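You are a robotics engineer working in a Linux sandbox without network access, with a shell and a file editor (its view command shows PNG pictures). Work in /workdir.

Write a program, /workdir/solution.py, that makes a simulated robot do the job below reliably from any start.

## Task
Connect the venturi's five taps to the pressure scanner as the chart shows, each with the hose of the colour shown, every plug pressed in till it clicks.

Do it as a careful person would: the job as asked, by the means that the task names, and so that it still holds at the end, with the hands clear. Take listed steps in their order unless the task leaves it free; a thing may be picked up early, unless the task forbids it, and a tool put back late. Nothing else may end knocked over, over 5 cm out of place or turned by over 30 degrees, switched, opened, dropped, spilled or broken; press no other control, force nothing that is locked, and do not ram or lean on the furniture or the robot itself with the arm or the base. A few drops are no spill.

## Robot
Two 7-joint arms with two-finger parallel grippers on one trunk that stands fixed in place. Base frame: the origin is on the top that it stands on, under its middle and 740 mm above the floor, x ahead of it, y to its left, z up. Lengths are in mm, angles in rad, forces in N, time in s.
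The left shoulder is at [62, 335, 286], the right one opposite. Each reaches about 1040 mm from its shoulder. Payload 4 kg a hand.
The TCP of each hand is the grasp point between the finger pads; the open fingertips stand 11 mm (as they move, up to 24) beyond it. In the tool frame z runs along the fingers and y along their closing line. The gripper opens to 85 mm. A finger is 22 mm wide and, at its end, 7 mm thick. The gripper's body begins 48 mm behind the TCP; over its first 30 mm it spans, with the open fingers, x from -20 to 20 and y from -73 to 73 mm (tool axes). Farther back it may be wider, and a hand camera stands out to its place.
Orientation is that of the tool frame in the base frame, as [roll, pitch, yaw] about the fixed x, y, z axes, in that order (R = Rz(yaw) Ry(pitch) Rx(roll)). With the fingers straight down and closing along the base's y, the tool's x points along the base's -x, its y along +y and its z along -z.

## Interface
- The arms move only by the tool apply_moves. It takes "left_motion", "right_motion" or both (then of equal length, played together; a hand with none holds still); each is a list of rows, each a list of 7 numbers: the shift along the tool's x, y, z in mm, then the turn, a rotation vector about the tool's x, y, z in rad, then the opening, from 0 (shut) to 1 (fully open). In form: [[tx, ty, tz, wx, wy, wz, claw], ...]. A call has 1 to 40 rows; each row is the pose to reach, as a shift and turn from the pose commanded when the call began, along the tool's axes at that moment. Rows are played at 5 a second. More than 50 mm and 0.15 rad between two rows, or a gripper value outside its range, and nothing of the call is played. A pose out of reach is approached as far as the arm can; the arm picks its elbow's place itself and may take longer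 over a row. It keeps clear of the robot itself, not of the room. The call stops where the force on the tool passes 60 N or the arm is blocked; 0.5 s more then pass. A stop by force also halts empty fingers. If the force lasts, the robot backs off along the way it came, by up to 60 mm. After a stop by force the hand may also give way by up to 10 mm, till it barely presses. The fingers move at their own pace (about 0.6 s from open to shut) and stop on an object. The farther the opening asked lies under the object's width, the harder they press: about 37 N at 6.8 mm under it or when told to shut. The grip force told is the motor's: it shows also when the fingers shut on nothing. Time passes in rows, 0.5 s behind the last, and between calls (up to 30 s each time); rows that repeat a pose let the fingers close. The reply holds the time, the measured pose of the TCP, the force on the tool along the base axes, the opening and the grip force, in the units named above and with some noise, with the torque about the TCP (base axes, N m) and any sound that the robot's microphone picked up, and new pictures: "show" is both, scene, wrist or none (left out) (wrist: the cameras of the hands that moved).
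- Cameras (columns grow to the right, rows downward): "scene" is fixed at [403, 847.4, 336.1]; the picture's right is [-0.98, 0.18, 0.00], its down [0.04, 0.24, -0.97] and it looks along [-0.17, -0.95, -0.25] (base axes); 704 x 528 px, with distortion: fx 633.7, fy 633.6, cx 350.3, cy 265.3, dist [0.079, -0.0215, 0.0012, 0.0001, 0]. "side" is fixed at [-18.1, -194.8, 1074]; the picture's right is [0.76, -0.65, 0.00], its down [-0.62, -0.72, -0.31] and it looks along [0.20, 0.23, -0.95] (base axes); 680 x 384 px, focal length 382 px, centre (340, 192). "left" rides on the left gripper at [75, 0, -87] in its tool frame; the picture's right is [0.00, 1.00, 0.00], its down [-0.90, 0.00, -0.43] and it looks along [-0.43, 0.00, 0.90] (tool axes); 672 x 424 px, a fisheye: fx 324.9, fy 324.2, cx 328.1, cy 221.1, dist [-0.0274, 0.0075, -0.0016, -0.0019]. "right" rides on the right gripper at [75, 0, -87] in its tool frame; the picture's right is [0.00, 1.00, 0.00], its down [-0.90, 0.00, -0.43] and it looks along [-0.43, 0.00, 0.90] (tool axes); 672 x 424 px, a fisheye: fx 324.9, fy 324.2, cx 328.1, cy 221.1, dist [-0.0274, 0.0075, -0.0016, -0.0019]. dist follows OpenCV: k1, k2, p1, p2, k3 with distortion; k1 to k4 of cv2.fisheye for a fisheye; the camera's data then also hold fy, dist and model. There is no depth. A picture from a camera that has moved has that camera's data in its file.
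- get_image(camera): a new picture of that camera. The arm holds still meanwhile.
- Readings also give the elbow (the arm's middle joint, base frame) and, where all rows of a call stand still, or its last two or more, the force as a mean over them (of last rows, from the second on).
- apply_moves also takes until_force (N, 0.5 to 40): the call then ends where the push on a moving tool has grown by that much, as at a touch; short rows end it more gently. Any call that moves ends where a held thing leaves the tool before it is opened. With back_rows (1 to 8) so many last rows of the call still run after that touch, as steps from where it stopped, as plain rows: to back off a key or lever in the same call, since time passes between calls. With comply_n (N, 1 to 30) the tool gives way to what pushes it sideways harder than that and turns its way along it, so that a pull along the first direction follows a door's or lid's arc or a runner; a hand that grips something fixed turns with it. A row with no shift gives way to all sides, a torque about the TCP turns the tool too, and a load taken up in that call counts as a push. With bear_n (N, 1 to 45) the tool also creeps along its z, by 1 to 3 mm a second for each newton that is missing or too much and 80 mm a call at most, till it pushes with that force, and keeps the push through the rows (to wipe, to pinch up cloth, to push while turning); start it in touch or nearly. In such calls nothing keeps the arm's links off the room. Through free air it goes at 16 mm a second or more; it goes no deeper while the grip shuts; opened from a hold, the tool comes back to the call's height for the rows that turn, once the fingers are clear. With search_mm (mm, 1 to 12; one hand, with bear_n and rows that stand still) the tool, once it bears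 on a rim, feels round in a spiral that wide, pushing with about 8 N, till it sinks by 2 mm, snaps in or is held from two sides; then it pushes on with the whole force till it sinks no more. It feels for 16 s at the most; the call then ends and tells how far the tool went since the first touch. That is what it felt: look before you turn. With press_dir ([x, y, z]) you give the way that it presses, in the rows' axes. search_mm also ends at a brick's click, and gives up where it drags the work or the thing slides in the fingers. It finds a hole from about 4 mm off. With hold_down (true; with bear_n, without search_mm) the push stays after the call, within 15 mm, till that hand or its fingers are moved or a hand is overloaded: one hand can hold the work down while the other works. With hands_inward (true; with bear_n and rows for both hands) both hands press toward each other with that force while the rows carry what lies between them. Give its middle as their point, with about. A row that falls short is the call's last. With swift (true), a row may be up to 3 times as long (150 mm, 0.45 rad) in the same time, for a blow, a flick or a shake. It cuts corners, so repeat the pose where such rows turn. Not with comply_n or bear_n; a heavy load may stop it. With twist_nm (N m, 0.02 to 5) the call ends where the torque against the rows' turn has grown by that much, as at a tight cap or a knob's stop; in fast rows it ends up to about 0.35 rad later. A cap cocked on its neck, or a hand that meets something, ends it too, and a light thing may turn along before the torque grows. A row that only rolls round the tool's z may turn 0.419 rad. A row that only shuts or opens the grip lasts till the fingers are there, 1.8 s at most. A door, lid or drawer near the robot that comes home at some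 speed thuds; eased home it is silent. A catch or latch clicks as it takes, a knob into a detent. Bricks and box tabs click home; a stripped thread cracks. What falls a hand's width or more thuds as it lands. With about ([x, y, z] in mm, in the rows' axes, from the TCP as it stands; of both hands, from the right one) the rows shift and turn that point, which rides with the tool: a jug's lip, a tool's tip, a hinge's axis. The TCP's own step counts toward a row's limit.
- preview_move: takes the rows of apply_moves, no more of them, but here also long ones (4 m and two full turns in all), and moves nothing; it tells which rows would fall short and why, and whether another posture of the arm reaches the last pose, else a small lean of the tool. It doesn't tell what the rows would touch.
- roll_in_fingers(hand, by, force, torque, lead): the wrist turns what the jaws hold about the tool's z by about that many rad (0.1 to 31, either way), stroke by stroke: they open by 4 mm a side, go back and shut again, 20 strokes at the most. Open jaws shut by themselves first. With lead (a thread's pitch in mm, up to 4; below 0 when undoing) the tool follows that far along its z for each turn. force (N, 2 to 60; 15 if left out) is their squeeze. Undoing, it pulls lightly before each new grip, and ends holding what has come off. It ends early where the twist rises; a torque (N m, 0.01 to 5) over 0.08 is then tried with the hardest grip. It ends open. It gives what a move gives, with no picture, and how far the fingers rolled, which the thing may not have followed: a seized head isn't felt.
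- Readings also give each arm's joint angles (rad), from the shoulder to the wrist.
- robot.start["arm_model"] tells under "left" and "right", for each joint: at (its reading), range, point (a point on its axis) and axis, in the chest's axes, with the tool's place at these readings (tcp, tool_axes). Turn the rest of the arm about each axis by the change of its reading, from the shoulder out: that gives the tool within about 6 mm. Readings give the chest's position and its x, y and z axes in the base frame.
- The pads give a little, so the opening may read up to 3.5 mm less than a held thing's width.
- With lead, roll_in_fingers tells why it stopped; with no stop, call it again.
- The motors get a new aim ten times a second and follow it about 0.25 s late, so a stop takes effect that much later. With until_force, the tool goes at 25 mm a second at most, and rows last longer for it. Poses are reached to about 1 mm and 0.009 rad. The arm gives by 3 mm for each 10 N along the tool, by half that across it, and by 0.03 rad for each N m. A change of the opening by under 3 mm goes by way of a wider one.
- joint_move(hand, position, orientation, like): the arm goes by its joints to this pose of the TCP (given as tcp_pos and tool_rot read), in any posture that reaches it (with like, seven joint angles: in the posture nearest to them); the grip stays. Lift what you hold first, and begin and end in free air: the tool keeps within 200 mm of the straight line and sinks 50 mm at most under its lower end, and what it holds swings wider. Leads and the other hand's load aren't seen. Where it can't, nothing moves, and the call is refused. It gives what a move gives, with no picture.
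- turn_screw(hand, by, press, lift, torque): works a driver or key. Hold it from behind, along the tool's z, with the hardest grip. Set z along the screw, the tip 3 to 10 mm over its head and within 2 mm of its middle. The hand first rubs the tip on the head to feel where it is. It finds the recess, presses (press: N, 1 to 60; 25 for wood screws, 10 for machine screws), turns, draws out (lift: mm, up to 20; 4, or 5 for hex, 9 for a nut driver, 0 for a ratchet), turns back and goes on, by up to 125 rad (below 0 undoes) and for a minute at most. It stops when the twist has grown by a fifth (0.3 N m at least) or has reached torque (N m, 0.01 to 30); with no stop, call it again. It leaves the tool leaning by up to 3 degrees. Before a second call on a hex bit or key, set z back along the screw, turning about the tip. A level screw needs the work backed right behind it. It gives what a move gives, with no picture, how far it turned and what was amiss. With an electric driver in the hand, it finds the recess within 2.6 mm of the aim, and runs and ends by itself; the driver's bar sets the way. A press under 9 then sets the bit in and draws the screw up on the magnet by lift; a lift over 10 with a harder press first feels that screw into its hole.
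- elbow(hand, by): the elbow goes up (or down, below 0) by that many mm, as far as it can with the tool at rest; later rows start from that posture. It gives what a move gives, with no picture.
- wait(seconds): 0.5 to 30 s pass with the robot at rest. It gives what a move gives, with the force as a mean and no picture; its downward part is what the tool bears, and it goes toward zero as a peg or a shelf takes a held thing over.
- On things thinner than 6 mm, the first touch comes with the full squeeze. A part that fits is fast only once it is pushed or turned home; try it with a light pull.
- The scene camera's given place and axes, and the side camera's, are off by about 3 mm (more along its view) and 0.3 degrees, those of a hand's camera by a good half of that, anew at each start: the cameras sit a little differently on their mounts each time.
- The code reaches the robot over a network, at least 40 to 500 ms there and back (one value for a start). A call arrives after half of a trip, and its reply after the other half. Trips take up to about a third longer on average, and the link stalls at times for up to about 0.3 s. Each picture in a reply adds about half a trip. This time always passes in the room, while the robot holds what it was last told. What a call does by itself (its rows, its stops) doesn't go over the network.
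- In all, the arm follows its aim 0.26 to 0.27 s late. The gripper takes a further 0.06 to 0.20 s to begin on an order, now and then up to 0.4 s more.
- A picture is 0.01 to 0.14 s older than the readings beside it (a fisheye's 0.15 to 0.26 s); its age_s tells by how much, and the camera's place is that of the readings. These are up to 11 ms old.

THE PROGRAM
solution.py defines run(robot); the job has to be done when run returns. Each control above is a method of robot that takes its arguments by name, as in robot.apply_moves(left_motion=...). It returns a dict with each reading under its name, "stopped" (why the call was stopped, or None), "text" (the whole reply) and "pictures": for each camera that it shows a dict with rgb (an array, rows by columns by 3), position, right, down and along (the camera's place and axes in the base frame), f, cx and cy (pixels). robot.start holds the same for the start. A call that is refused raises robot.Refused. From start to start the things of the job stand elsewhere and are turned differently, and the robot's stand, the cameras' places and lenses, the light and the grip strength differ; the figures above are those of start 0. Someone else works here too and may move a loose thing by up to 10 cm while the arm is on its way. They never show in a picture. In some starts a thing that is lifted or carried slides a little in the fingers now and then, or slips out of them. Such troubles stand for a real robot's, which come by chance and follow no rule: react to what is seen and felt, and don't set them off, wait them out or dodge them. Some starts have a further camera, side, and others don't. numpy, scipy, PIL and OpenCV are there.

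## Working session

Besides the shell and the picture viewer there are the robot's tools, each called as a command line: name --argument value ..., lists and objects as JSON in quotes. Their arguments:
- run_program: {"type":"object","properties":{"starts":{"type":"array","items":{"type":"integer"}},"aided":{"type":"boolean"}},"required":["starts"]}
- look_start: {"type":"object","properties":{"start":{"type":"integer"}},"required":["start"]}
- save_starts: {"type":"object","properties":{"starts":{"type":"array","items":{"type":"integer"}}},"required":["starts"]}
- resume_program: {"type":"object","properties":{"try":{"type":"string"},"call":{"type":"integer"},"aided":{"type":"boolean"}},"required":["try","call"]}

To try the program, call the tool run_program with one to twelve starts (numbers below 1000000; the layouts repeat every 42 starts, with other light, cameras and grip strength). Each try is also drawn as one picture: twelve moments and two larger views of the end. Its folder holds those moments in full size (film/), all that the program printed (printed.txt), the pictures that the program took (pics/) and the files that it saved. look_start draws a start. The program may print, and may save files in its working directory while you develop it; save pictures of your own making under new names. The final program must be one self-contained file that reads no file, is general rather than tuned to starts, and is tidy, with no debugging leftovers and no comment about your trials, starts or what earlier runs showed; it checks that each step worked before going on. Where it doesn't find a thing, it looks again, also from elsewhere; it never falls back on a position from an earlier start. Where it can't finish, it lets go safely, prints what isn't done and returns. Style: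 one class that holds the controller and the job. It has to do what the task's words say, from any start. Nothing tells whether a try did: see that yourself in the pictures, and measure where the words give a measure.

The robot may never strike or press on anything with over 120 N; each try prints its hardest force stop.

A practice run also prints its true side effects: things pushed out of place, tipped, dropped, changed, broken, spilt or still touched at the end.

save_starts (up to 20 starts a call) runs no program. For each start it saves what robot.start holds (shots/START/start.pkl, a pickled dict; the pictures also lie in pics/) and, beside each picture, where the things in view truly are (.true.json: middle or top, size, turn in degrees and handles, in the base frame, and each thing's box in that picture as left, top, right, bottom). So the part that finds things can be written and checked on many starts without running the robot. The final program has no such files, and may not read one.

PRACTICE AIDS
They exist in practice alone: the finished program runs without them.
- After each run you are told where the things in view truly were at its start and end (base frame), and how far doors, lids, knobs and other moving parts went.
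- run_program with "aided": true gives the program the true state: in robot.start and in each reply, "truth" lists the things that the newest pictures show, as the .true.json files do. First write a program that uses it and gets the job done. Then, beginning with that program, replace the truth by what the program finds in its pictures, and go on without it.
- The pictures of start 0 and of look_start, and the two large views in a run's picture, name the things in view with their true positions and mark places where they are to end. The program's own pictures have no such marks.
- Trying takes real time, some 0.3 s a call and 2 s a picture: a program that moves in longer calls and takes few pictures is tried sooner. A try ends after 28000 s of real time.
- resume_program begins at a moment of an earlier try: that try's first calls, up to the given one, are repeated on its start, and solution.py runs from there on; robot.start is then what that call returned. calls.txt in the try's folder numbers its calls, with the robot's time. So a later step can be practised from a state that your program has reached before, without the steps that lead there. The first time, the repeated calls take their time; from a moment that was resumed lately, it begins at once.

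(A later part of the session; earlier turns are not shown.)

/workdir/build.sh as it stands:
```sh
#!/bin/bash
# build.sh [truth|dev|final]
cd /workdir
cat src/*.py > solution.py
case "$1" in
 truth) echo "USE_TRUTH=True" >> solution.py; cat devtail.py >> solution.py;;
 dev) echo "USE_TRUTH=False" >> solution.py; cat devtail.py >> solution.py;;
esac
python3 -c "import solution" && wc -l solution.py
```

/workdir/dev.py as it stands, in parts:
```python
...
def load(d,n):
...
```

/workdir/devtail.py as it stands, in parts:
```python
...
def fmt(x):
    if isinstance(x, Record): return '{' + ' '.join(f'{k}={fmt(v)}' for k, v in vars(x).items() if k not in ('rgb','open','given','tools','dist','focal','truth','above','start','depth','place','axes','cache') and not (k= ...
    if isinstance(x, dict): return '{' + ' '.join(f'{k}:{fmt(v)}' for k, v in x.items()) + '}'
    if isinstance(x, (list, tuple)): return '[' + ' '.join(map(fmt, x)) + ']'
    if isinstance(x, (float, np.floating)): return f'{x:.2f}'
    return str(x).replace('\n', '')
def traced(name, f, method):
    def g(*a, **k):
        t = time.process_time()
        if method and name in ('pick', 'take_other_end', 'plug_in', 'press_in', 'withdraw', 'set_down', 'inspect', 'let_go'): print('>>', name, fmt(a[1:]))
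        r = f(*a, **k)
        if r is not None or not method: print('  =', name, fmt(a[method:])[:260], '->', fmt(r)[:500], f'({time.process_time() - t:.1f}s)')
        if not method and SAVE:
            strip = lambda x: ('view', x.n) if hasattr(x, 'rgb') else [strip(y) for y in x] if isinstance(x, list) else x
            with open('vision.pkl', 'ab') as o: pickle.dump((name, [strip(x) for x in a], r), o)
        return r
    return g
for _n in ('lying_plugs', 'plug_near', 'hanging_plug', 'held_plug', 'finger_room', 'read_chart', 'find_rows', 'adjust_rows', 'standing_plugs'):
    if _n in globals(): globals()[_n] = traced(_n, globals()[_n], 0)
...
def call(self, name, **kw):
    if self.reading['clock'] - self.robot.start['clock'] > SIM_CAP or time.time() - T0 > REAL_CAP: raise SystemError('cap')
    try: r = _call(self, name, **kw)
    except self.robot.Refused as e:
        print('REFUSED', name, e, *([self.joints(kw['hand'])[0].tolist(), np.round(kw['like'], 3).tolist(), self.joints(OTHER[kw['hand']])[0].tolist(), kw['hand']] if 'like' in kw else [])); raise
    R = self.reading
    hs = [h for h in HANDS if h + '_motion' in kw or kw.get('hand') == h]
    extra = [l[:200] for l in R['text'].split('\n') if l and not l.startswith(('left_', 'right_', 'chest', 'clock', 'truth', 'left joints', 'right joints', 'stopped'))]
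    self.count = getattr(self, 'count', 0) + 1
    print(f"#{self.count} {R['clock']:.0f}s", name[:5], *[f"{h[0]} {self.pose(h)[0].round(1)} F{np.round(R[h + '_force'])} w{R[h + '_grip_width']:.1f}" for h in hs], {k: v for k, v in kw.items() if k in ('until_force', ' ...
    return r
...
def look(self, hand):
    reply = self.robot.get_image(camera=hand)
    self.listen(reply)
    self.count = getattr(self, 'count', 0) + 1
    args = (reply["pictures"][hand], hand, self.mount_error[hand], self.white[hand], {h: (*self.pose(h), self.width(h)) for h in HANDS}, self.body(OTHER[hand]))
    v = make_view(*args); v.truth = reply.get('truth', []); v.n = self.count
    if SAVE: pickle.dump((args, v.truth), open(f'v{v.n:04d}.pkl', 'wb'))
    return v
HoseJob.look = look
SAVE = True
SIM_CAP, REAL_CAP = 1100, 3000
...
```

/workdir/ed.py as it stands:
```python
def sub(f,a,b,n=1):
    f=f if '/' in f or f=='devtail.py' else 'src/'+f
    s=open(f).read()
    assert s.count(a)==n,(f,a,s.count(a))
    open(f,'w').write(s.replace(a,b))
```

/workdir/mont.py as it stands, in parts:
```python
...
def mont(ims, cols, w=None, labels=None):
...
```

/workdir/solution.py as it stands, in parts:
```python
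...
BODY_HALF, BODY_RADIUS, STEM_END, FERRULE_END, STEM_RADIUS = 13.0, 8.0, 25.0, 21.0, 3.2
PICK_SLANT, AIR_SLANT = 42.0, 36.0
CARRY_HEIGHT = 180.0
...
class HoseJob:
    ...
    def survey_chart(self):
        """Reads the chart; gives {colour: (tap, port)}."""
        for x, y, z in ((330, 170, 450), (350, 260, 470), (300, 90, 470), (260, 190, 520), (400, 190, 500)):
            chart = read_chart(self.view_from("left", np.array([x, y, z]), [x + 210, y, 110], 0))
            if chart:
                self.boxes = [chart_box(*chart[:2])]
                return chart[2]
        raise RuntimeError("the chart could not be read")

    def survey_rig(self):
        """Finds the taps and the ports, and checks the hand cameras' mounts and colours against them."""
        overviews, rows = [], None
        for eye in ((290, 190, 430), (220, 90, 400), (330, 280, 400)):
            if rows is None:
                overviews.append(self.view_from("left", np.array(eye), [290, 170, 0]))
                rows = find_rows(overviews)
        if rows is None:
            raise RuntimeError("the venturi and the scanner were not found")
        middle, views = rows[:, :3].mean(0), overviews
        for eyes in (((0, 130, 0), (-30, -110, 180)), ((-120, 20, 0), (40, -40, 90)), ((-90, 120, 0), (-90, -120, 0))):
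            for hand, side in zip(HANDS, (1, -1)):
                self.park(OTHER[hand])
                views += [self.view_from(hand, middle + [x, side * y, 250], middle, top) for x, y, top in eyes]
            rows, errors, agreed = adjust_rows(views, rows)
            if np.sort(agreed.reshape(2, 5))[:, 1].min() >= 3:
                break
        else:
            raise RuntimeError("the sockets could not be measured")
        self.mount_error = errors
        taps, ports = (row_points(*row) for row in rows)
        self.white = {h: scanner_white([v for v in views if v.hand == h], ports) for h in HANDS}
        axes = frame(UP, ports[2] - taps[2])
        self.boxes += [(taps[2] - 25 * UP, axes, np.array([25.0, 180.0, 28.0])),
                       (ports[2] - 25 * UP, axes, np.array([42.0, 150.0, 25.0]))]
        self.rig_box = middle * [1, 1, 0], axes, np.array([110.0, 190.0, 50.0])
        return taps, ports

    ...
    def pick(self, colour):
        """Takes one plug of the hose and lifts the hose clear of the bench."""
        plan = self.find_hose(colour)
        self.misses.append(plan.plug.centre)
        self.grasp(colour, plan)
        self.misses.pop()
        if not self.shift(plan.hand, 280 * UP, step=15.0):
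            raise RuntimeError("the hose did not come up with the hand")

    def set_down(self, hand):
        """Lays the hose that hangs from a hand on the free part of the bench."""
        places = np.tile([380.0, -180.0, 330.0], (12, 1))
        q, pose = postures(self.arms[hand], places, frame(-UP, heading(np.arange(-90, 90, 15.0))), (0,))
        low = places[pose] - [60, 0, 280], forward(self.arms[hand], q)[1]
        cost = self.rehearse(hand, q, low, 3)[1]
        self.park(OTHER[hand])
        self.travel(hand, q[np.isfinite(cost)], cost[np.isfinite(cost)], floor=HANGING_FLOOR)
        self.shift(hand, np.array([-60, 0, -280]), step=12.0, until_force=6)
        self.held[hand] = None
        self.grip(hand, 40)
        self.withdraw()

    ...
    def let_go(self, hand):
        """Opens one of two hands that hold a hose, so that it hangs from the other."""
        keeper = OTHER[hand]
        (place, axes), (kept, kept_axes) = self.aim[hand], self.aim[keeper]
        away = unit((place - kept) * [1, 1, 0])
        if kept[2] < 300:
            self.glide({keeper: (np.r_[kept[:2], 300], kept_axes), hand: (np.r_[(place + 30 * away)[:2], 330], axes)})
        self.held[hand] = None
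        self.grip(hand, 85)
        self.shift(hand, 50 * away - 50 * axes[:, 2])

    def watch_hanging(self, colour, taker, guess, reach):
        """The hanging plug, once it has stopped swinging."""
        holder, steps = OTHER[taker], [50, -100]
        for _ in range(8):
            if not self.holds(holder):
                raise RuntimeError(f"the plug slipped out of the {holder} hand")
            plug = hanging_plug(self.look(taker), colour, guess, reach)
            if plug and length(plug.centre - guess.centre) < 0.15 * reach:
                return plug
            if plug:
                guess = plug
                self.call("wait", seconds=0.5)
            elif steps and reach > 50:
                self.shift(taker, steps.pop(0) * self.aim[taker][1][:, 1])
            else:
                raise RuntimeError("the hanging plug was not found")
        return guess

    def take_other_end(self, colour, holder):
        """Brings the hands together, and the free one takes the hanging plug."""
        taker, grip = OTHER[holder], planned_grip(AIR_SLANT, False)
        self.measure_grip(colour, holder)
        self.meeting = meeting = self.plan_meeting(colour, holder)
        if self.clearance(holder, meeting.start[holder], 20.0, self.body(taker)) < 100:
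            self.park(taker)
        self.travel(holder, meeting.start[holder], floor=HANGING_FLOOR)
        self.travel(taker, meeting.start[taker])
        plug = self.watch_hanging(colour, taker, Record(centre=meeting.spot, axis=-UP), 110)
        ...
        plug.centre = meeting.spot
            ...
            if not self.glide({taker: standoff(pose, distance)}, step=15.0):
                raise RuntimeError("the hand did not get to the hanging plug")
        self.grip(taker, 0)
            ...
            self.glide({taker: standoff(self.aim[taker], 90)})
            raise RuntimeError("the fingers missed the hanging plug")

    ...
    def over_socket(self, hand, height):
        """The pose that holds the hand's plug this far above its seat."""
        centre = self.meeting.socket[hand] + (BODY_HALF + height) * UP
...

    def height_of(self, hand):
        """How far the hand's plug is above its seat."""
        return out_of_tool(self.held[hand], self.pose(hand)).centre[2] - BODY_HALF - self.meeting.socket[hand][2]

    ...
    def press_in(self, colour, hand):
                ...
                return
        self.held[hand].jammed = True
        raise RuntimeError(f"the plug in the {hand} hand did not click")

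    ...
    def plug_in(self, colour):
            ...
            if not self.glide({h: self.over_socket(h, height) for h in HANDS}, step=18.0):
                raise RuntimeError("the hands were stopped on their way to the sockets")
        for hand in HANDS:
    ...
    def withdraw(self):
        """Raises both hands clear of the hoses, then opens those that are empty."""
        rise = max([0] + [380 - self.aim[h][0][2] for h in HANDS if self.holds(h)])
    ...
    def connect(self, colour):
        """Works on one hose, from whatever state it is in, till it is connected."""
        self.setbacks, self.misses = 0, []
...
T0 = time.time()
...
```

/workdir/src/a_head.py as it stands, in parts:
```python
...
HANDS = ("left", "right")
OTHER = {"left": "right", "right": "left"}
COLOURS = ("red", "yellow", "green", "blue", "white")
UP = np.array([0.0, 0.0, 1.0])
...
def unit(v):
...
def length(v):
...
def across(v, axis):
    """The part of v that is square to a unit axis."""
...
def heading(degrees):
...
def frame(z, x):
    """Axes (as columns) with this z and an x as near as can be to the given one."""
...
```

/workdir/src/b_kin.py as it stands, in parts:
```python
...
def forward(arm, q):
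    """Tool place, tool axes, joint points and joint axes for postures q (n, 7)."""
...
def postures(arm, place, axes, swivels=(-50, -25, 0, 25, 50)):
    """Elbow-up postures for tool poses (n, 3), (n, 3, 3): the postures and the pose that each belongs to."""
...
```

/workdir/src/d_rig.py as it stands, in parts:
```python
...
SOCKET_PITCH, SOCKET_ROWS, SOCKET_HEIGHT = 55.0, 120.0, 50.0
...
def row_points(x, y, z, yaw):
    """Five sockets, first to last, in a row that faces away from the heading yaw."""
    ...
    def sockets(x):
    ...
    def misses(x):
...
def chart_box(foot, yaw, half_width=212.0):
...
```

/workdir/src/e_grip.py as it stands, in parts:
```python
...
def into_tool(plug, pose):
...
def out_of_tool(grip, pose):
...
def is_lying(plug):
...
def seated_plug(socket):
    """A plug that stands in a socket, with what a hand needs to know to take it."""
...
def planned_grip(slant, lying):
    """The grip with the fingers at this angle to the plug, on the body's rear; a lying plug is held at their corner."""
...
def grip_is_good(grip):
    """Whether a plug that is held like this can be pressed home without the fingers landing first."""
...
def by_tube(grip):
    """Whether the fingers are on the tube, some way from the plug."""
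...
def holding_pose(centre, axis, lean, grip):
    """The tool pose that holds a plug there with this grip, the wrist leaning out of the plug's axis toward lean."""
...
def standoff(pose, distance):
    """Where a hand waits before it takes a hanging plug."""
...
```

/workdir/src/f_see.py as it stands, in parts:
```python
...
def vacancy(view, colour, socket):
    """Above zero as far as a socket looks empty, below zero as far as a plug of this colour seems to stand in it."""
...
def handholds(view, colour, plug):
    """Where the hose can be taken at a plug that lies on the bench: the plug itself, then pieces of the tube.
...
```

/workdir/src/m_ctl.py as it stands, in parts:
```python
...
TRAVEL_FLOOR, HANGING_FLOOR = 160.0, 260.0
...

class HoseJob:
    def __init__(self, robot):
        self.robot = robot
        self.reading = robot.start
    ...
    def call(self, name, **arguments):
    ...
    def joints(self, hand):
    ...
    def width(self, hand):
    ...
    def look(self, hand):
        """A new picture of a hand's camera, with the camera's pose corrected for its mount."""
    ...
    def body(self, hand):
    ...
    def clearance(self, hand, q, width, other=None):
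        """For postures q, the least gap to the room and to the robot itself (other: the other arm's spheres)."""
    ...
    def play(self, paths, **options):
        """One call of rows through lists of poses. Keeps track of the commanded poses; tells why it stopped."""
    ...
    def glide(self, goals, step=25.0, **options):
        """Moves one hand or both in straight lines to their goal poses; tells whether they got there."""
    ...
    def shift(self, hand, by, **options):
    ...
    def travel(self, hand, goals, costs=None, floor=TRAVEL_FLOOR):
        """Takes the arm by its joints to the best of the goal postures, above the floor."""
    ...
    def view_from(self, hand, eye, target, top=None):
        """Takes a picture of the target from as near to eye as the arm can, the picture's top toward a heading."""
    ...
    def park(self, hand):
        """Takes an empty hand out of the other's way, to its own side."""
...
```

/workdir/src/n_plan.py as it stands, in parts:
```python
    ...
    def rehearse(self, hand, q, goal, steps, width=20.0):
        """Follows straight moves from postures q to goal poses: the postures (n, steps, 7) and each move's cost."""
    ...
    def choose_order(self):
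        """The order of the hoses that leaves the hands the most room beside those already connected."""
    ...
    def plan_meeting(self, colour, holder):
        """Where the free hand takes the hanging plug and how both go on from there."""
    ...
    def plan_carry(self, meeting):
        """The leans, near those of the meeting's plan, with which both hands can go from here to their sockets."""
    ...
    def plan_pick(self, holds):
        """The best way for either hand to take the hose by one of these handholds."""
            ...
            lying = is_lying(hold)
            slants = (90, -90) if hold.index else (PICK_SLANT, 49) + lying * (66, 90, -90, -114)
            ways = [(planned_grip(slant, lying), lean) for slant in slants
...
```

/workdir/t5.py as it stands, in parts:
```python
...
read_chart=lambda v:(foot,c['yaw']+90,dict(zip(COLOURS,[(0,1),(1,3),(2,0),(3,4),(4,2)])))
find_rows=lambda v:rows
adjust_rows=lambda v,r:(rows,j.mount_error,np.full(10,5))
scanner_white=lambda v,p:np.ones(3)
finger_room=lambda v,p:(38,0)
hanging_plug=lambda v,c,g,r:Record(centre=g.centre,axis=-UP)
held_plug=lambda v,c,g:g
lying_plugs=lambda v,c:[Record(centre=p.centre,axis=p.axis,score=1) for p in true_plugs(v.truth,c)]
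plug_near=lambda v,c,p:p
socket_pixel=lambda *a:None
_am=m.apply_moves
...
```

```bash
cd /workdir && cat > src/o_job.py <<'EOF'

    # ------------------------------------------------ getting to know the bench

    def raise_hands(self):
        for back in (np.inf, 420):
            self.glide({h: (np.array([min(p[0], back), p[1], 400]), r) for h, (p, r) in self.aim.items()})

    def survey_chart(self):
        """Reads the chart and notes where it stands; gives {colour: (tap, port)}."""
        self.park("right")
        for x, y, z in ((320, 170, 470), (340, 260, 490), (300, 90, 470), (260, 190, 520), (400, 190, 520)):
            chart = read_chart(self.view_from("left", np.array([x, y, z]), [x + 210, y, 110], 0))
            if chart:
                self.boxes[0] = chart_box(*chart[:2])
                return chart[2]
        raise RuntimeError("the chart could not be read")

    def survey_rig(self):
        """Finds the taps and the ports, and checks the hand cameras' mounts and colours against them."""
        views, rows = [], None
        for eye in ((290, 190, 430), (220, 90, 400), (330, 280, 400)):
            if rows is None:
                views.append(self.view_from("left", np.array(eye), [290, 170, 0]))
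                rows = find_rows(views)
        if rows is None:
            raise RuntimeError("the venturi and the scanner were not found")
        middle = rows[:, :3].mean(0)
        for eyes in (((0, 130, 0), (-30, -110, 180)), ((-120, 20, 0), (40, -40, 90)), ((-90, 120, 0), (-90, -120, 0))):
            for hand, side in zip(HANDS, (1, -1)):
                self.park(OTHER[hand])
                views += [self.view_from(hand, middle + [x, side * y, 250], middle, top) for x, y, top in eyes]
            rows, errors, agreed = adjust_rows(views, rows)
            if np.sort(agreed.reshape(2, 5))[:, 1].min() >= 3:
                break
        else:
            raise RuntimeError("the sockets could not be measured")
        self.mount_error = errors
        taps, ports = (row_points(*row) for row in rows)
        self.white = {h: scanner_white([v for v in views if v.hand == h], ports) for h in HANDS}
        axes = frame(UP, ports[2] - taps[2])
        self.boxes[1:] = [(taps[2] - 25 * UP, axes, np.array([25.0, 180.0, 28.0])),
                          (ports[2] - 25 * UP, axes, np.array([42.0, 150.0, 25.0]))]
        self.rig_box = middle * [1, 1, 0], axes, np.array([110.0, 190.0, 50.0])
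        return taps, ports

    def survey(self):
        self.raise_hands()
        chart = self.survey_chart()
        taps, ports = self.survey_rig()
        self.sockets = {c: (taps[tap], ports[port]) for c, (tap, port) in chart.items()}

    def plugged_sockets(self):
        """Looks at the rig from three sides; gives for each hose the sockets in which its plugs stand."""
        middle = self.rig_box[0] + SOCKET_HEIGHT * UP
        self.park("right")
        views = [self.view_from("left", middle + eye, middle)
                 for eye in ([0, -190, 300], [-120, 0, 320], [0, 190, 300])]
        return {colour: [s for s in ends if np.mean([vacancy(v, colour, s) for v in views]) < 0.02]
                for colour, ends in self.sockets.items()}

    # ------------------------------------------------ picking a hose up

    def holds(self, hand):
        """Whether the hand still has the hose between its fingers."""
        least, most = (2.5, 9.0) if self.held[hand] and by_tube(self.held[hand]) else (13.0, 18.5)
        if not least < self.width(hand) < most:
            self.held[hand] = None
        return self.held[hand] is not None

    def find_hose(self, colour):
        """Looks for the hose till a good place is found to take it by; gives the plan for that."""
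        if self.latched > 2 * len(self.done):
            plan = self.plan_pick(map(seated_plug, self.plugged_sockets()[colour]))
            if plan:
                return plan
        plans, seen = [], []
        for hand, x, y in LOOKOUTS:
            self.park(OTHER[hand])
            view = self.view_from(hand, np.array([x, y, 440]), [x, y, 0])
            plugs = lying_plugs(view, colour)
            holds = [hold for plug in plugs for hold in handholds(view, colour, plug)]
            for hold in holds:
                hold.cost += 4 * sum(length(hold.centre - p) < 20 for p in self.misses)
            plans += filter(None, [self.plan_pick(holds)])
            seen += [plug.centre for plug in plugs if plug.score > 0.6]
            both_ends = any(length(a - b) > 40 for a, b in itertools.combinations(seen, 2))
            if any(p.costs.min() < 5 * len(plans) + 10 * both_ends for p in plans):
                break
        if not plans:
            raise RuntimeError("the hose was not found where a hand can take it")
        return min(plans, key=lambda p: p.costs.min())

    def grasp(self, colour, plan):
        """Shuts the planned hand on a hose that lies on the bench, or on a plug that stands in its socket."""
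        hand, hold = plan.hand, plan.hold
        self.park(OTHER[hand])
        self.travel(hand, plan.above, plan.costs)
        for height in (60, 25):
            if is_lying(hold):
                view = self.look(hand)
                plug = plug_near(view, colour, hold.plug)
                holds = handholds(view, colour, plug) if plug else []
                if len(holds) <= hold.index:
                    raise RuntimeError("the hose is no longer where it was")
                hold = holds[hold.index]
            self.claw[hand] = hold.opening / 85 if height == 25 else 1.0
            place, axes = holding_pose(hold.centre, hold.axis, plan.lean, plan.grip)
            if not self.glide({hand: (place + height * UP, axes)}):
                raise RuntimeError("the hand did not get to the hose")
        self.glide({hand: (place, axes)}, step=4.0, until_force=8)
        if length(self.pose(hand)[0] - place) < 4:
            self.grip(hand, 0)
            grip = into_tool(hold, self.pose(hand))
            if hold.index:
                grip.centre += length(hold.plug.centre - hold.centre) * grip.axis
            self.held[hand] = grip if hold.index else held_plug(self.look(hand), colour, grip)
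        if not self.holds(hand):
            self.grip(hand, hold.opening)
            self.shift(hand, 60 * UP, step=12.0)
            raise RuntimeError("the fingers missed the hose")

    def pick(self, colour):
        """Takes the hose at one end and lifts it clear of the bench."""
        plan = self.find_hose(colour)
        self.misses.append(plan.hold.centre)
        self.grasp(colour, plan)
        self.misses.pop()
        if not self.shift(plan.hand, 280 * UP, step=15.0):
            raise RuntimeError("the hose did not come up with the hand")

    def set_down(self, hand):
        """Lays the hose that hangs from a hand on the free part of the bench."""
        places, down = np.tile([380.0, -180.0, 330.0], (12, 1)), np.array([-60, 0, -290])
        q, pose = postures(self.arms[hand], places, frame(-UP, heading(np.arange(-90, 90, 15.0))), (0,))
        cost = self.rehearse(hand, q, (places[pose] + down, forward(self.arms[hand], q)[1]), 3)[1]
        self.park(OTHER[hand])
        self.travel(hand, q[np.isfinite(cost)], cost[np.isfinite(cost)], floor=HANGING_FLOOR)
        self.shift(hand, down, step=12.0, until_force=6)
        self.held[hand] = None
        self.grip(hand, 40)
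        self.withdraw()

    # ------------------------------------------------ taking the other end

    def measure_grip(self, colour, hand):
        if not self.holds(hand):
            raise RuntimeError(f"the hose slipped out of the {hand} hand")
        if not by_tube(self.held[hand]):
            self.held[hand] = held_plug(self.look(hand), colour, self.held[hand]) or self.held[hand]

    def let_go(self, hand):
        """Opens one of two hands that hold a hose, so that it hangs from the other."""
        keeper = OTHER[hand]
        (place, axes), (kept, kept_axes) = self.aim[hand], self.aim[keeper]
        away = unit((place - kept) * [1, 1, 0])
        if kept[2] < 300:
            self.glide({keeper: (np.r_[kept[:2], 300], kept_axes), hand: (np.r_[(place + 30 * away)[:2], 330], axes)})
        self.held[hand] = None
        self.grip(hand, 85)
        self.shift(hand, 50 * away - 50 * axes[:, 2])

    def watch_hanging(self, colour, taker, guess, reach):
        """The hanging plug, once it has stopped swinging. From afar, the hand also looks from beside and above."""
        holder, side = OTHER[taker], self.aim[taker][1][:, 1]
        steps = [50 * side, -100 * side, 50 * side + 45 * UP] if reach > 50 else []
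        for _ in range(9):
            if not self.holds(holder):
                raise RuntimeError(f"the hose slipped out of the {holder} hand")
            plug = hanging_plug(self.look(taker), colour, guess, reach)
            if plug and length(plug.centre - guess.centre) < min(0.15 * reach, 16):
                return plug
            if plug:
                guess = plug
                self.call("wait", seconds=0.5)
            elif steps:
                self.shift(taker, steps.pop(0))
            else:
                raise RuntimeError("the hanging plug was not found")
        return guess

    def take_other_end(self, colour, holder):
        """Brings the hands together, and the free one takes the hanging plug."""
        taker, grip = OTHER[holder], planned_grip(AIR_SLANT, False)
        self.measure_grip(colour, holder)
        self.meeting = meeting = self.plan_meeting(colour, holder)
        if self.setbacks or self.clearance(holder, meeting.start[holder], 20.0, self.body(taker)) < 100:
            self.park(taker)
        self.travel(holder, meeting.start[holder], floor=HANGING_FLOOR)
        self.travel(taker, meeting.start[taker])
        plug = self.watch_hanging(colour, taker, Record(centre=meeting.spot, axis=-UP), 150)
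        self.shift(holder, meeting.spot - plug.centre, step=8.0)
        plug.centre = meeting.spot
        for distance, reach in ((45, 40), (0, 25), (0, 15)):
            plug = self.watch_hanging(colour, taker, plug, reach)
            pose = holding_pose(plug.centre, across(plug.axis, heading(meeting.yaw + 90)), heading(meeting.yaw), grip)
            if not self.glide({taker: standoff(pose, distance)}, step=15.0):
                raise RuntimeError("the hand did not get to the hanging plug")
        self.grip(taker, 0)
        self.held[taker] = held_plug(self.look(taker), colour, grip)
        if not self.holds(taker):
            self.grip(taker, 85)
            self.glide({taker: standoff(self.aim[taker], 90)})
            raise RuntimeError("the fingers missed the hanging plug")

    # ------------------------------------------------ plugging in

    def over_socket(self, hand, height):
        """The pose that holds the hand's plug this far above its seat."""
        centre = self.meeting.socket[hand] + (BODY_HALF + height) * UP
        return holding_pose(centre, -UP, heading(self.meeting.lean[hand]), self.held[hand])

    def height_of(self, hand):
        """How far the hand's plug is above its seat."""
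        if not self.holds(hand):
            raise RuntimeError(f"the hose slipped out of the {hand} hand")
        return out_of_tool(self.held[hand], self.pose(hand)).centre[2] - BODY_HALF - self.meeting.socket[hand][2]

    def push_home(self, hand):
        self.shift(hand, -15 * UP, step=0.8, until_force=15)

    def press_in(self, colour, hand):
        """Presses the hand's plug into its socket; tells whether it clicked."""
        for offset, rim in ((0.0, 8.5), (-1.5, 5.0), (1.5, 5.0)):
            if offset:
                self.glide({hand: self.over_socket(hand, 25)}, step=8.0)
            self.measure_grip(colour, hand)
            if not grip_is_good(self.held[hand]):
                break
            place, axes = self.over_socket(hand, 16)
            before = self.latched
            if not self.glide({hand: (place + offset * heading(self.meeting.lean[hand]), axes)}, step=5.0):
                break
            self.shift(hand, -22 * UP, step=1.2, until_force=6)
            if self.latched <= before and self.height_of(hand) > rim:
                self.play({hand: [self.aim[hand]] * 10}, bear_n=16, search_mm=4, press_dir=(-UP @ axes).tolist())
            if self.latched <= before and self.height_of(hand) <= 8.5:
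                self.push_home(hand)
            if self.latched > before:
                return True
        return False

    def leave_plug(self, hand):
        """Opens a hand on its seated plug and draws the fingers out from under the hose before they rise."""
        self.held[hand] = None
        self.grip(hand, 30)
        for outward, upward in ((36, 10), (18, 55)):
            place, axes = self.aim[hand]
            places = place + upward * UP - np.outer([1, 0.6, 0.2], outward * unit(axes[:, 2] * [1, 1, 0]))
            cost = self.rehearse(hand, self.joints(hand).repeat(3, 0), (places, axes), 2)[1]
            self.glide({hand: (places[np.argmin(np.minimum(cost, [30, 20, 10]) + [0, 2, 4])], axes)}, step=8.0)

    def plug_in(self, colour):
        """Carries both plugs to their sockets and presses them in; an end that is held badly is let go instead."""
        worst = min(self.meeting.socket, key=lambda h: bool(grip_is_good(self.held[h])))
        leans = grip_is_good(self.held[worst]) and self.plan_carry(self.meeting)
        if not leans:
            self.let_go(worst)
            return
        self.meeting.lean = leans
        for height in (CARRY_HEIGHT - BODY_HALF - SOCKET_HEIGHT, 30):
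            if not self.glide({h: self.over_socket(h, height) for h in HANDS}, step=18.0):
                raise RuntimeError("the hands were stopped on their way to the sockets")
            if not all(map(self.holds, HANDS)):
                raise RuntimeError("a plug slipped out on the way to the sockets")
        before = self.latched
        for hand in HANDS:
            if not self.press_in(colour, hand):
                self.withdraw()
                if all(map(self.holds, HANDS)):
                    self.let_go(hand)
                raise RuntimeError(f"the plug in the {hand} hand did not click")
        for hand in HANDS:
            if self.latched < before + 2:
                self.push_home(hand)
        self.done.append(colour)
        for hand in HANDS:
            self.leave_plug(hand)
        self.withdraw()

    def withdraw(self):
        """Raises both hands clear of the hoses, then opens those that are empty."""
        rise = max([0] + [380 - self.aim[h][0][2] for h in HANDS if self.holds(h)])
        goals = {h: (p + UP * (rise if self.held[h] else 250 - p[2]), r) for h, (p, r) in self.aim.items()}
        goals = {h: goal for h, goal in goals.items() if goal[0][2] > self.aim[h][0][2]}
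        if goals:
            self.glide(goals, step=20.0)
        shut = [h for h in HANDS if not self.holds(h) and self.claw[h] < 1]
        if shut:
            self.claw.update(dict.fromkeys(shut, 1.0))
            self.play({h: [self.aim[h]] for h in shut})

    # ------------------------------------------------ the whole job

    def attempt(self, step, *arguments):
        """Does a step and tells whether it worked; if not, says why and brings the hands clear."""
        try:
            step(*arguments)
        except (RuntimeError, ValueError, self.robot.Refused) as trouble:
            print("Setback:", trouble)
            self.setbacks += 1
            self.withdraw()
            return False
        return True

    def connect(self, colour):
        """Works on one hose, from whatever state it is in, till it is connected."""
        self.setbacks, self.misses = 0, []
        for _ in range(18):
            holders = [h for h in HANDS if self.holds(h)]
            if not holders:
                self.attempt(self.pick, colour)
            elif len(holders) == 1:
                self.attempt(self.take_other_end, colour, *holders)
            else:
                self.attempt(self.plug_in, colour)
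            if colour in self.done or self.setbacks > 5:
                break
        if not any(self.attempt(self.empty_hands) for _ in range(3)):
            raise RuntimeError(f"the {colour} hose could not be laid down")

    def empty_hands(self):
        if all(map(self.holds, HANDS)):
            self.let_go("left")
        for hand in filter(self.holds, HANDS):
            self.set_down(hand)

    def check_plugs(self):
        """Strikes off the hoses with a plug that came out, and presses on the plugs if one has only come loose."""
        plugged = self.plugged_sockets()
        standing = sum(len(plugged[c]) for c in self.done)
        self.done = [c for c in self.done if len(plugged[c]) == 2]
        for colour in self.done[::-1]:
            for socket in self.sockets[colour]:
                plan = self.latched < standing and self.plan_pick([seated_plug(socket)])
                if plan:
                    self.grasp(colour, plan)
                    self.push_home(plan.hand)
                    self.leave_plug(plan.hand)
                    self.withdraw()
        self.latched = max(self.latched, standing)

    def connect_all(self):
        order, failures = self.choose_order(), dict.fromkeys(COLOURS, 0)
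        for turns in range(12):
            waiting = [c for c in order if c not in self.done]
            if not waiting:
                return
            if turns:
                self.attempt(self.survey_chart)
            colour = min(waiting, key=failures.get)
            self.connect(colour)
            failures[colour] += colour not in self.done
            if len(self.done) == len(COLOURS) or self.latched < 2 * len(self.done):
                self.attempt(self.check_plugs)

    def run(self):
        if any(self.attempt(self.survey) for _ in range(3)):
            self.attempt(self.connect_all)
        self.attempt(self.empty_hands)
        undone = [c for c in COLOURS if c not in self.done]
        print("Not connected: " + ", ".join(undone) if undone else "All five hoses are connected.")


def run(robot):
    HoseJob(robot).run()
EOF
python3 - <<'EOF'
from ed import sub
sub('m_ctl.py','''

class HoseJob:''','''LOOKOUTS = (("right", 290, -170), ("right", 400, -110), ("right", 220, -60), ("right", 330, -320),
            ("left", 250, 130), ("left", 250, 330))


class HoseJob:''')
sub('devtail.py',"'finger_room', 'read_chart', 'find_rows', 'adjust_rows', 'standing_plugs'","'read_chart', 'find_rows', 'adjust_rows'")
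sub('devtail.py',"'set_down', 'inspect', 'let_go'","'set_down', 'check_plugs', 'plugged_sockets', 'let_go'",2)
sub('devtail.py',"""w{R[h + '_grip_width']:.1f}" for h in hs]""","""w{R[h + '_grip_width']:.1f}" + (f" q{self.joints(h)[0]}" if name == 'joint_move' else '') for h in hs]""")
sub('devtail.py',"""    return r
HoseJob.call""","""    if SAVE:
        with open('state.pkl', 'ab') as o: pickle.dump((self.count, {k: v for k, v in vars(self).items() if k not in ('robot', 'reading', 'arms')}, {k: v for k, v in R.items() if k not in ('pictures', 'text')}), o)
    return r
HoseJob.call""")
sub('devtail.py',"'depth','place','axes','cache')","'depth','place','axes','cache','plug')")
s=open('t5.py').read()
s=s.replace("finger_room=lambda v,p:(38,0)","clutter=lambda v,m:np.zeros((0,3))\ntube_pieces=lambda v,c,p:[Record(centre=p.centre-(47+10*k)*p.axis,axis=p.axis) for k in range(5)]").replace("socket_pixel=lambda *a:None","vacancy=lambda *a:-1").replace("==14","==15")
open('t5.py','w').write(s)
EOF
sed -n 1,12p src/m_ctl.py; ./build.sh dev; for i in 0 5; do mkdir -p tmp/m$i; (timeout 500 python3 t5.py $i > tmp/m$i/log.txt 2>&1 &) ; done; sleep 100; ./brief.sh tmp/m0 tmp/m5; tail -n 3 tmp/m0/log.txt
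```

```text
# ---------------------------------------------------------------- the controller and the job

TRAVEL_FLOOR, HANGING_FLOOR = 160.0, 260.0
WRIST_BEND = 0.25  # a move by the joints must not end with the wrist straighter than this
LOOKOUTS = (("right", 290, -170), ("right", 400, -110), ("right", 220, -60), ("right", 330, -320),
            ("left", 250, 130), ("left", 250, 330))


class HoseJob:
    def __init__(self, robot):
        self.robot = robot
1584 solution.py
tmp/m0 
 pick(red)#31@42s !!TypeError: can't multiply sequence by non-int of type 'numpy.bool'
tmp/m5 
 pick(white)#31@43s !!TypeError: can't multiply sequence by non-int of type 'numpy.bool'
  File "<string>", line 1541, in g
  File "<string>", line 1127, in plan_pick
TypeError: can't multiply sequence by non-int of type 'numpy.bool'
```

```bash
cd /workdir && python3 - <<'EOF'
from ed import sub
sub('n_plan.py','(90, -90) if hold.index else (PICK_SLANT, 49) + lying * (66, 90, -90, -114)','(90, -90) if hold.index else (PICK_SLANT, 49, 66, 90, -90, -114) if lying else (PICK_SLANT, 49)')
EOF
./build.sh dev; cat > mocks.sh <<'EOF'
#!/bin/bash
cd /workdir; for i in "$@"; do mkdir -p tmp/m$i; done
echo "$@" | tr ' ' '\n' | OMP_NUM_THREADS=1 xargs -P2 -I{} sh -c 'timeout 500 python3 t5.py {} > tmp/m{}/log.txt 2>&1'
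for i in "$@"; do ./brief.sh tmp/m$i | sed -E 's/press\([lr]\)#[0-9]+@[0-9]+s//g; s/<snap>//g; s/withdraw\(\)#[0-9]+@[0-9]+s//g; s/  +/ /g'; done
EOF
chmod +x mocks.sh; time ./mocks.sh 0 5
```

```text
1584 solution.py
tmp/m0 
 pick(red)#31@42s take(l)#50@61s c=0.42 plug(r)#65@73s let(l)#65@73s take(r)#69@73s c=3.00 plug(r)#84@85s 
 pick(white)#109@95s take(l)#126@109s c=0.75 plug(w)#143@125s 
 pick(yellow)#168@135s take(r)#186@153s c=0.35 plug(y)#200@161s let(r)#200@161s take(l)#204@161s c=2.24 plug(y)#219@171s 
 pick(green)#245@184s take(r)#260@193s c=0.22 plug(g)#273@200s let(r)#273@200s take(l)#277@200s c=0.94 plug(g)#293@213s 
 pick(blue)#318@223s take(l)#335@235s c=3.60 plug(b)#350@245s check()#369@245s plugged()#369@245s !!All five hoses are connected.
tmp/m5 
 pick(white)#31@43s take(l)#47@53s c=0.48 plug(w)#63@67s 
 pick(red)#88@78s take(r)#106@94s c=1.75 plug(r)#119@101s 
 pick(yellow)#143@109s take(r)#157@116s c=1.68 plug(y)#172@126s 
 pick(green)#197@137s take(l)#214@151s c=0.89 plug(g)#229@161s 
 pick(blue)#254@172s take(r)#269@180s c=0.66 plug(b)#283@188s let(r)#283@188s take(l)#287@188s c=2.12 plug(b)#300@195s check()#319@195s plugged()#319@195s !!All five hoses are connected.
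real	0m25.650s
user	0m47.136s
sys	0m2.281s
```

```bash
cd /workdir && cat > res.py <<'EOF'
# res.py RUNDIRNAME CALL 'code' : builds solution.py that restores the job's state and runs code (j = job)
import sys,pickle,base64,os,subprocess,textwrap
d,n,code=sys.argv[1],int(sys.argv[2]),sys.argv[3]
subprocess.run(['./build.sh','dev'])
state={}
if os.path.exists(f'runs/{d}/state.pkl'):
    with open(f'runs/{d}/state.pkl','rb') as f:
        while 1:
            try: k,s,r=pickle.load(f)
            except EOFError: break
            if k<=n: state=s
            elif 'aim2' not in state: state['aim2']=s['aim']
    state['aim']=state.pop('aim2',state['aim'])
state['count']=n
open('solution.py','a').write(f'''
def run(robot):
    sys.stdout = open('log.txt', 'w', buffering=1)
    j = HoseJob(robot)
    vars(j).update(pickle.loads(__import__('base64').b64decode({base64.b64encode(pickle.dumps(state))!r})))
    try:
{textwrap.indent(code,' '*8)}
    except Exception: traceback.print_exc(file=sys.stdout)
    print('END', j.done, j.latched, j.reading['clock'], round(time.time() - T0))
''')
subprocess.run(['python3','-c','import solution'])
EOF
python3 res.py 011_start6 75 '
j.boxes=[chart_box(np.array([436.,216,0]),4)]
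j.claw={"left":0,"right":0}
g=j.glide
def gl(goals,**k):
    r=g(goals,**k); j.look("left"); j.look("right"); robot.get_image(camera="scene"); j.count+=1; return r
j.glide=gl
j.grip("left",30); j.shift("left",0*UP)
j.leave_plug("left"); j.glide=g; j.leave_plug("right"); j.withdraw()
'
```

```text
1584 solution.py
```

resume_program --try "runs/011_start6" --call 75 --aided true

```text
start 6: the program ran to its end; ended at 173 s after 1 calls; force stops 0; side effects: vt red hose a is still touched; vt red hose is still touched; picture: runs/012_start6/film.png
truly, at the start (base frame, mm): red pressure hose middle [240.0, -162.0, 4.0]; red hose plug middle [125.0, -139.0, 8.0], turned -88.0 degrees; red hose plug middle [352.0, -132.0, 8.0], turned -88.0 degrees; yellow pressure hose middle [193.0, -302.0, 4.0]; yellow hose plug middle [84.0, -259.0, 8.0], turned -98.0 degrees; yellow hose plug middle [309.0, -293.0, 8.0], turned -98.0 degrees; green pressure hose middle [363.0, -40.0, 4.0]; green hose plug middle [256.0, -6.0, 8.0], turned -96.0 degrees; green hose plug middle [483.0, -29.0, 8.0], turned -96.0 degrees; blue pressure hose middle [117.0, -201.0, 4.0]; blue hose plug middle [33.0, -119.0, 8.0], turned -121.0 degrees; blue hose plug middle [228.0, -237.0, 8.0], turned -121.0 degrees; white pressure hose middle [293.0, -99.0, 4.0]; white hose plug middle [177.0, -85.0, 8.0], turned -84.0 degrees; white hose plug middle [404.0, -60.0, 8.0], turned -83.0 degrees; hose chart middle [509.0, 222.0, 133.0], turned -97.0 degrees
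truly, at the end (base frame, mm): red pressure hose middle [276.0, 299.0, 122.0]; red hose plug middle [325.0, 264.0, 56.0], turned 35.0 degrees; red hose plug middle [206.0, 320.0, 57.0], turned -14.0 degrees; yellow pressure hose middle [193.0, -302.0, 4.0]; yellow hose plug middle [84.0, -259.0, 8.0], turned -98.0 degrees; yellow hose plug middle [309.0, -293.0, 8.0], turned -98.0 degrees; green pressure hose middle [363.0, -40.0, 4.0]; green hose plug middle [256.0, -6.0, 8.0], turned -96.0 degrees; green hose plug middle [483.0, -29.0, 8.0], turned -96.0 degrees; blue pressure hose middle [117.0, -201.0, 4.0]; blue hose plug middle [33.0, -119.0, 8.0], turned -121.0 degrees; blue hose plug middle [228.0, -237.0, 8.0], turned -121.0 degrees; white pressure hose middle [293.0, -99.0, 4.0]; white hose plug middle [177.0, -85.0, 8.0], turned -84.0 degrees; white hose plug middle [404.0, -60.0, 8.0], turned -83.0 degrees; hose chart middle [509.0, 222.0, 133.0], turned -97.0 degrees
```

```bash
cd /workdir && tail -n 8 runs/012_start6/log.txt | cut -c1-200
```

```text
    ~~~~~~~~~^^^^^^^^^^^^^^^^^^^^^^^^^^^^^^
  File "solution.py", line 851, in play
    stopped = self.call("apply_moves", **motions, **options)
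  File "solution.py", line 1564, in call
    with open('state.pkl', 'ab') as o: pickle.dump((self.count, {k: v for k, v in vars(self).items() if k not in ('robot', 'reading', 'arms')}, {k: v for k, v in R.items() if k not in ('pictures', 'te
                                       ~~~~~~~~~~~^^^^^^^^^^^^^^^^^^^^^^^^^^^^^^^^^^^^^^^^^^^^^^^^^^^^^^^^^^^^^^^^^^^^^^^^^^^^^^^^^^^^^^^^^^^^^^^^^^^^^^^^^^^^^^^^^^^^^^^^^^^^^^^^^^^^^^^^^^^^^^^^^^^^^^
AttributeError: Can't get local object 'run.<locals>.gl'
END [] 0 172.7 243
```

```bash
cd /workdir && sed -i "s/('robot', 'reading', 'arms')/('robot', 'reading', 'arms', 'glide')/" devtail.py solution.py
```

```text
(no output)
```

resume_program --try "runs/011_start6" --call 75 --aided true

```text
start 6: the program ran to its end; ended at 190 s after 19 calls; force stops 0; side effects: vt red hose b is still touched; vt red hose is still touched; picture: runs/013_start6/film.png
truly, at the start (base frame, mm): red pressure hose middle [240.0, -162.0, 4.0]; red hose plug middle [125.0, -139.0, 8.0], turned -88.0 degrees; red hose plug middle [352.0, -132.0, 8.0], turned -88.0 degrees; yellow pressure hose middle [193.0, -302.0, 4.0]; yellow hose plug middle [84.0, -259.0, 8.0], turned -98.0 degrees; yellow hose plug middle [309.0, -293.0, 8.0], turned -98.0 degrees; green pressure hose middle [363.0, -40.0, 4.0]; green hose plug middle [256.0, -6.0, 8.0], turned -96.0 degrees; green hose plug middle [483.0, -29.0, 8.0], turned -96.0 degrees; blue pressure hose middle [117.0, -201.0, 4.0]; blue hose plug middle [33.0, -119.0, 8.0], turned -121.0 degrees; blue hose plug middle [228.0, -237.0, 8.0], turned -121.0 degrees; white pressure hose middle [293.0, -99.0, 4.0]; white hose plug middle [177.0, -85.0, 8.0], turned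 -84.0 degrees; white hose plug middle [404.0, -60.0, 8.0], turned -83.0 degrees; hose chart middle [509.0, 222.0, 133.0], turned -97.0 degrees
truly, at the end (base frame, mm): red pressure hose middle [345.0, 368.0, 277.0]; red hose plug middle [356.0, 371.0, 170.0], turned 90.0 degrees; red hose plug middle [272.0, 339.0, 274.0], turned 101.0 degrees; yellow pressure hose middle [193.0, -302.0, 4.0]; yellow hose plug middle [84.0, -259.0, 8.0], turned -98.0 degrees; yellow hose plug middle [309.0, -293.0, 8.0], turned -98.0 degrees; green pressure hose middle [363.0, -40.0, 4.0]; green hose plug middle [256.0, -6.0, 8.0], turned -96.0 degrees; green hose plug middle [483.0, -29.0, 8.0], turned -96.0 degrees; blue pressure hose middle [117.0, -201.0, 4.0]; blue hose plug middle [33.0, -119.0, 8.0], turned -121.0 degrees; blue hose plug middle [228.0, -237.0, 8.0], turned -121.0 degrees; white pressure hose middle [293.0, -99.0, 4.0]; white hose plug middle [177.0, -85.0, 8.0], turned -84.0 degrees; white hose plug middle [404.0, -60.0, 8.0], turned -83.0 degrees; hose chart middle [509.0, 222.0, 133.0], turned -97.0 degrees
```

```bash
cd /workdir && cat runs/013_start6/log.txt | cut -c1-200; ls runs/013_start6/pics; python3 - <<'EOF'
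import glob,cv2
from mont import *
fs=sorted(glob.glob('runs/013_start6/pics/*.png')+glob.glob('runs/013_start6/pics/*.jpg'))
fs=[f for f in fs if 'side' not in f][-12:]
cv2.imwrite('tmp/a.png',mont([cv2.imread(f) for f in fs if 'scene' not in f],2,672,[f.split('/')[-1] for f in fs if 'scene' not in f]))
EOF
```

```text
#76 173s apply l [211.3 324.   82.4] F[ 1.  0. -1.] w29.7   
#77 174s apply l [211.3 324.   82.4] F[ 1. -0. -0.] w29.7   
#81 175s apply l [211.3 324.   82.4] F[-1.  0. -1.] w29.7   
#82 177s apply l [230.7 345.4  89.4] F[-11.  -5. -12.] w28.6   
#86 180s apply l [250.4 361.9 146.2] F[ 0. -2. -3.] w29.3   ['heard: pop']
#90 182s apply r [330.8 247.5  74.7] F[ 0. -0.  0.] w29.5   
#91 184s apply r [336.4 208.9  72.7] F[-0.  0.  1.] w30.0   
#92 186s apply r [343.9 191.7 127.2] F[ 1. -2. -0.] w29.5   
>> withdraw []
#93 189s apply l [251.8 360.4 250. ] F[-0.  0. -1.] w30.2 r [344.8 192.3 251.1] F[-0.  1.  0.] w29.5   ['heard: pop']
#94 190s apply l [251.7 360.4 249.7] F[-0. -0. -0.] w85.2 r [344.8 192.3 250.7] F[-1. -0.  0.] w85.4   
END [] -2 190.3 60
100_left.json
100_left.png
101_right.json
101_right.png
102_scene.json
102_scene.png
105_left.json
105_left.png
106_right.json
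106_right.png
107_scene.json
107_scene.png
109_left.json
109_left.png
110_right.json
110_right.png
111_scene.json
111_scene.png
```

View /workdir/tmp/a.png

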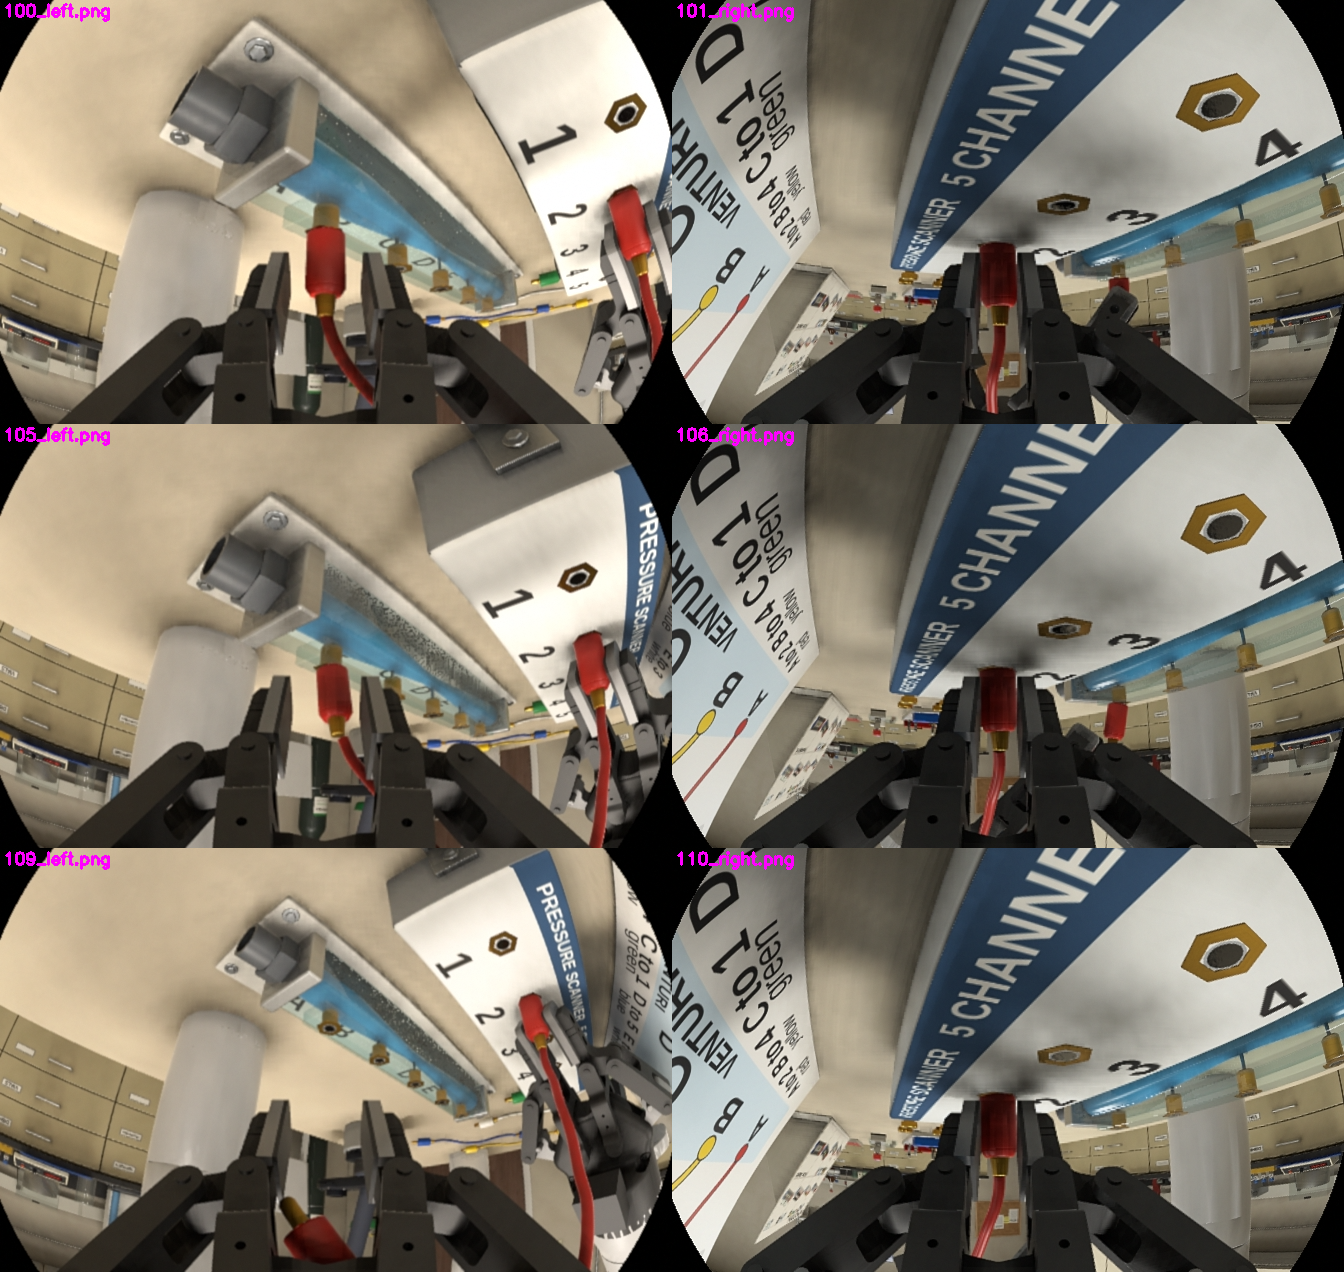

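```bash
cd /workdir && python3 - <<'EOF'
import glob,cv2
from mont import *
fs=sorted(glob.glob('runs/013_start6/pics/*scene.png'))+sorted(glob.glob('runs/013_start6/film/*.png'))[-1:]
cv2.imwrite('tmp/a.png',mont([cv2.imread(f) for f in fs],2,704,[f.split('/')[-1] for f in fs]))
EOF
```

```text
(no output)
```

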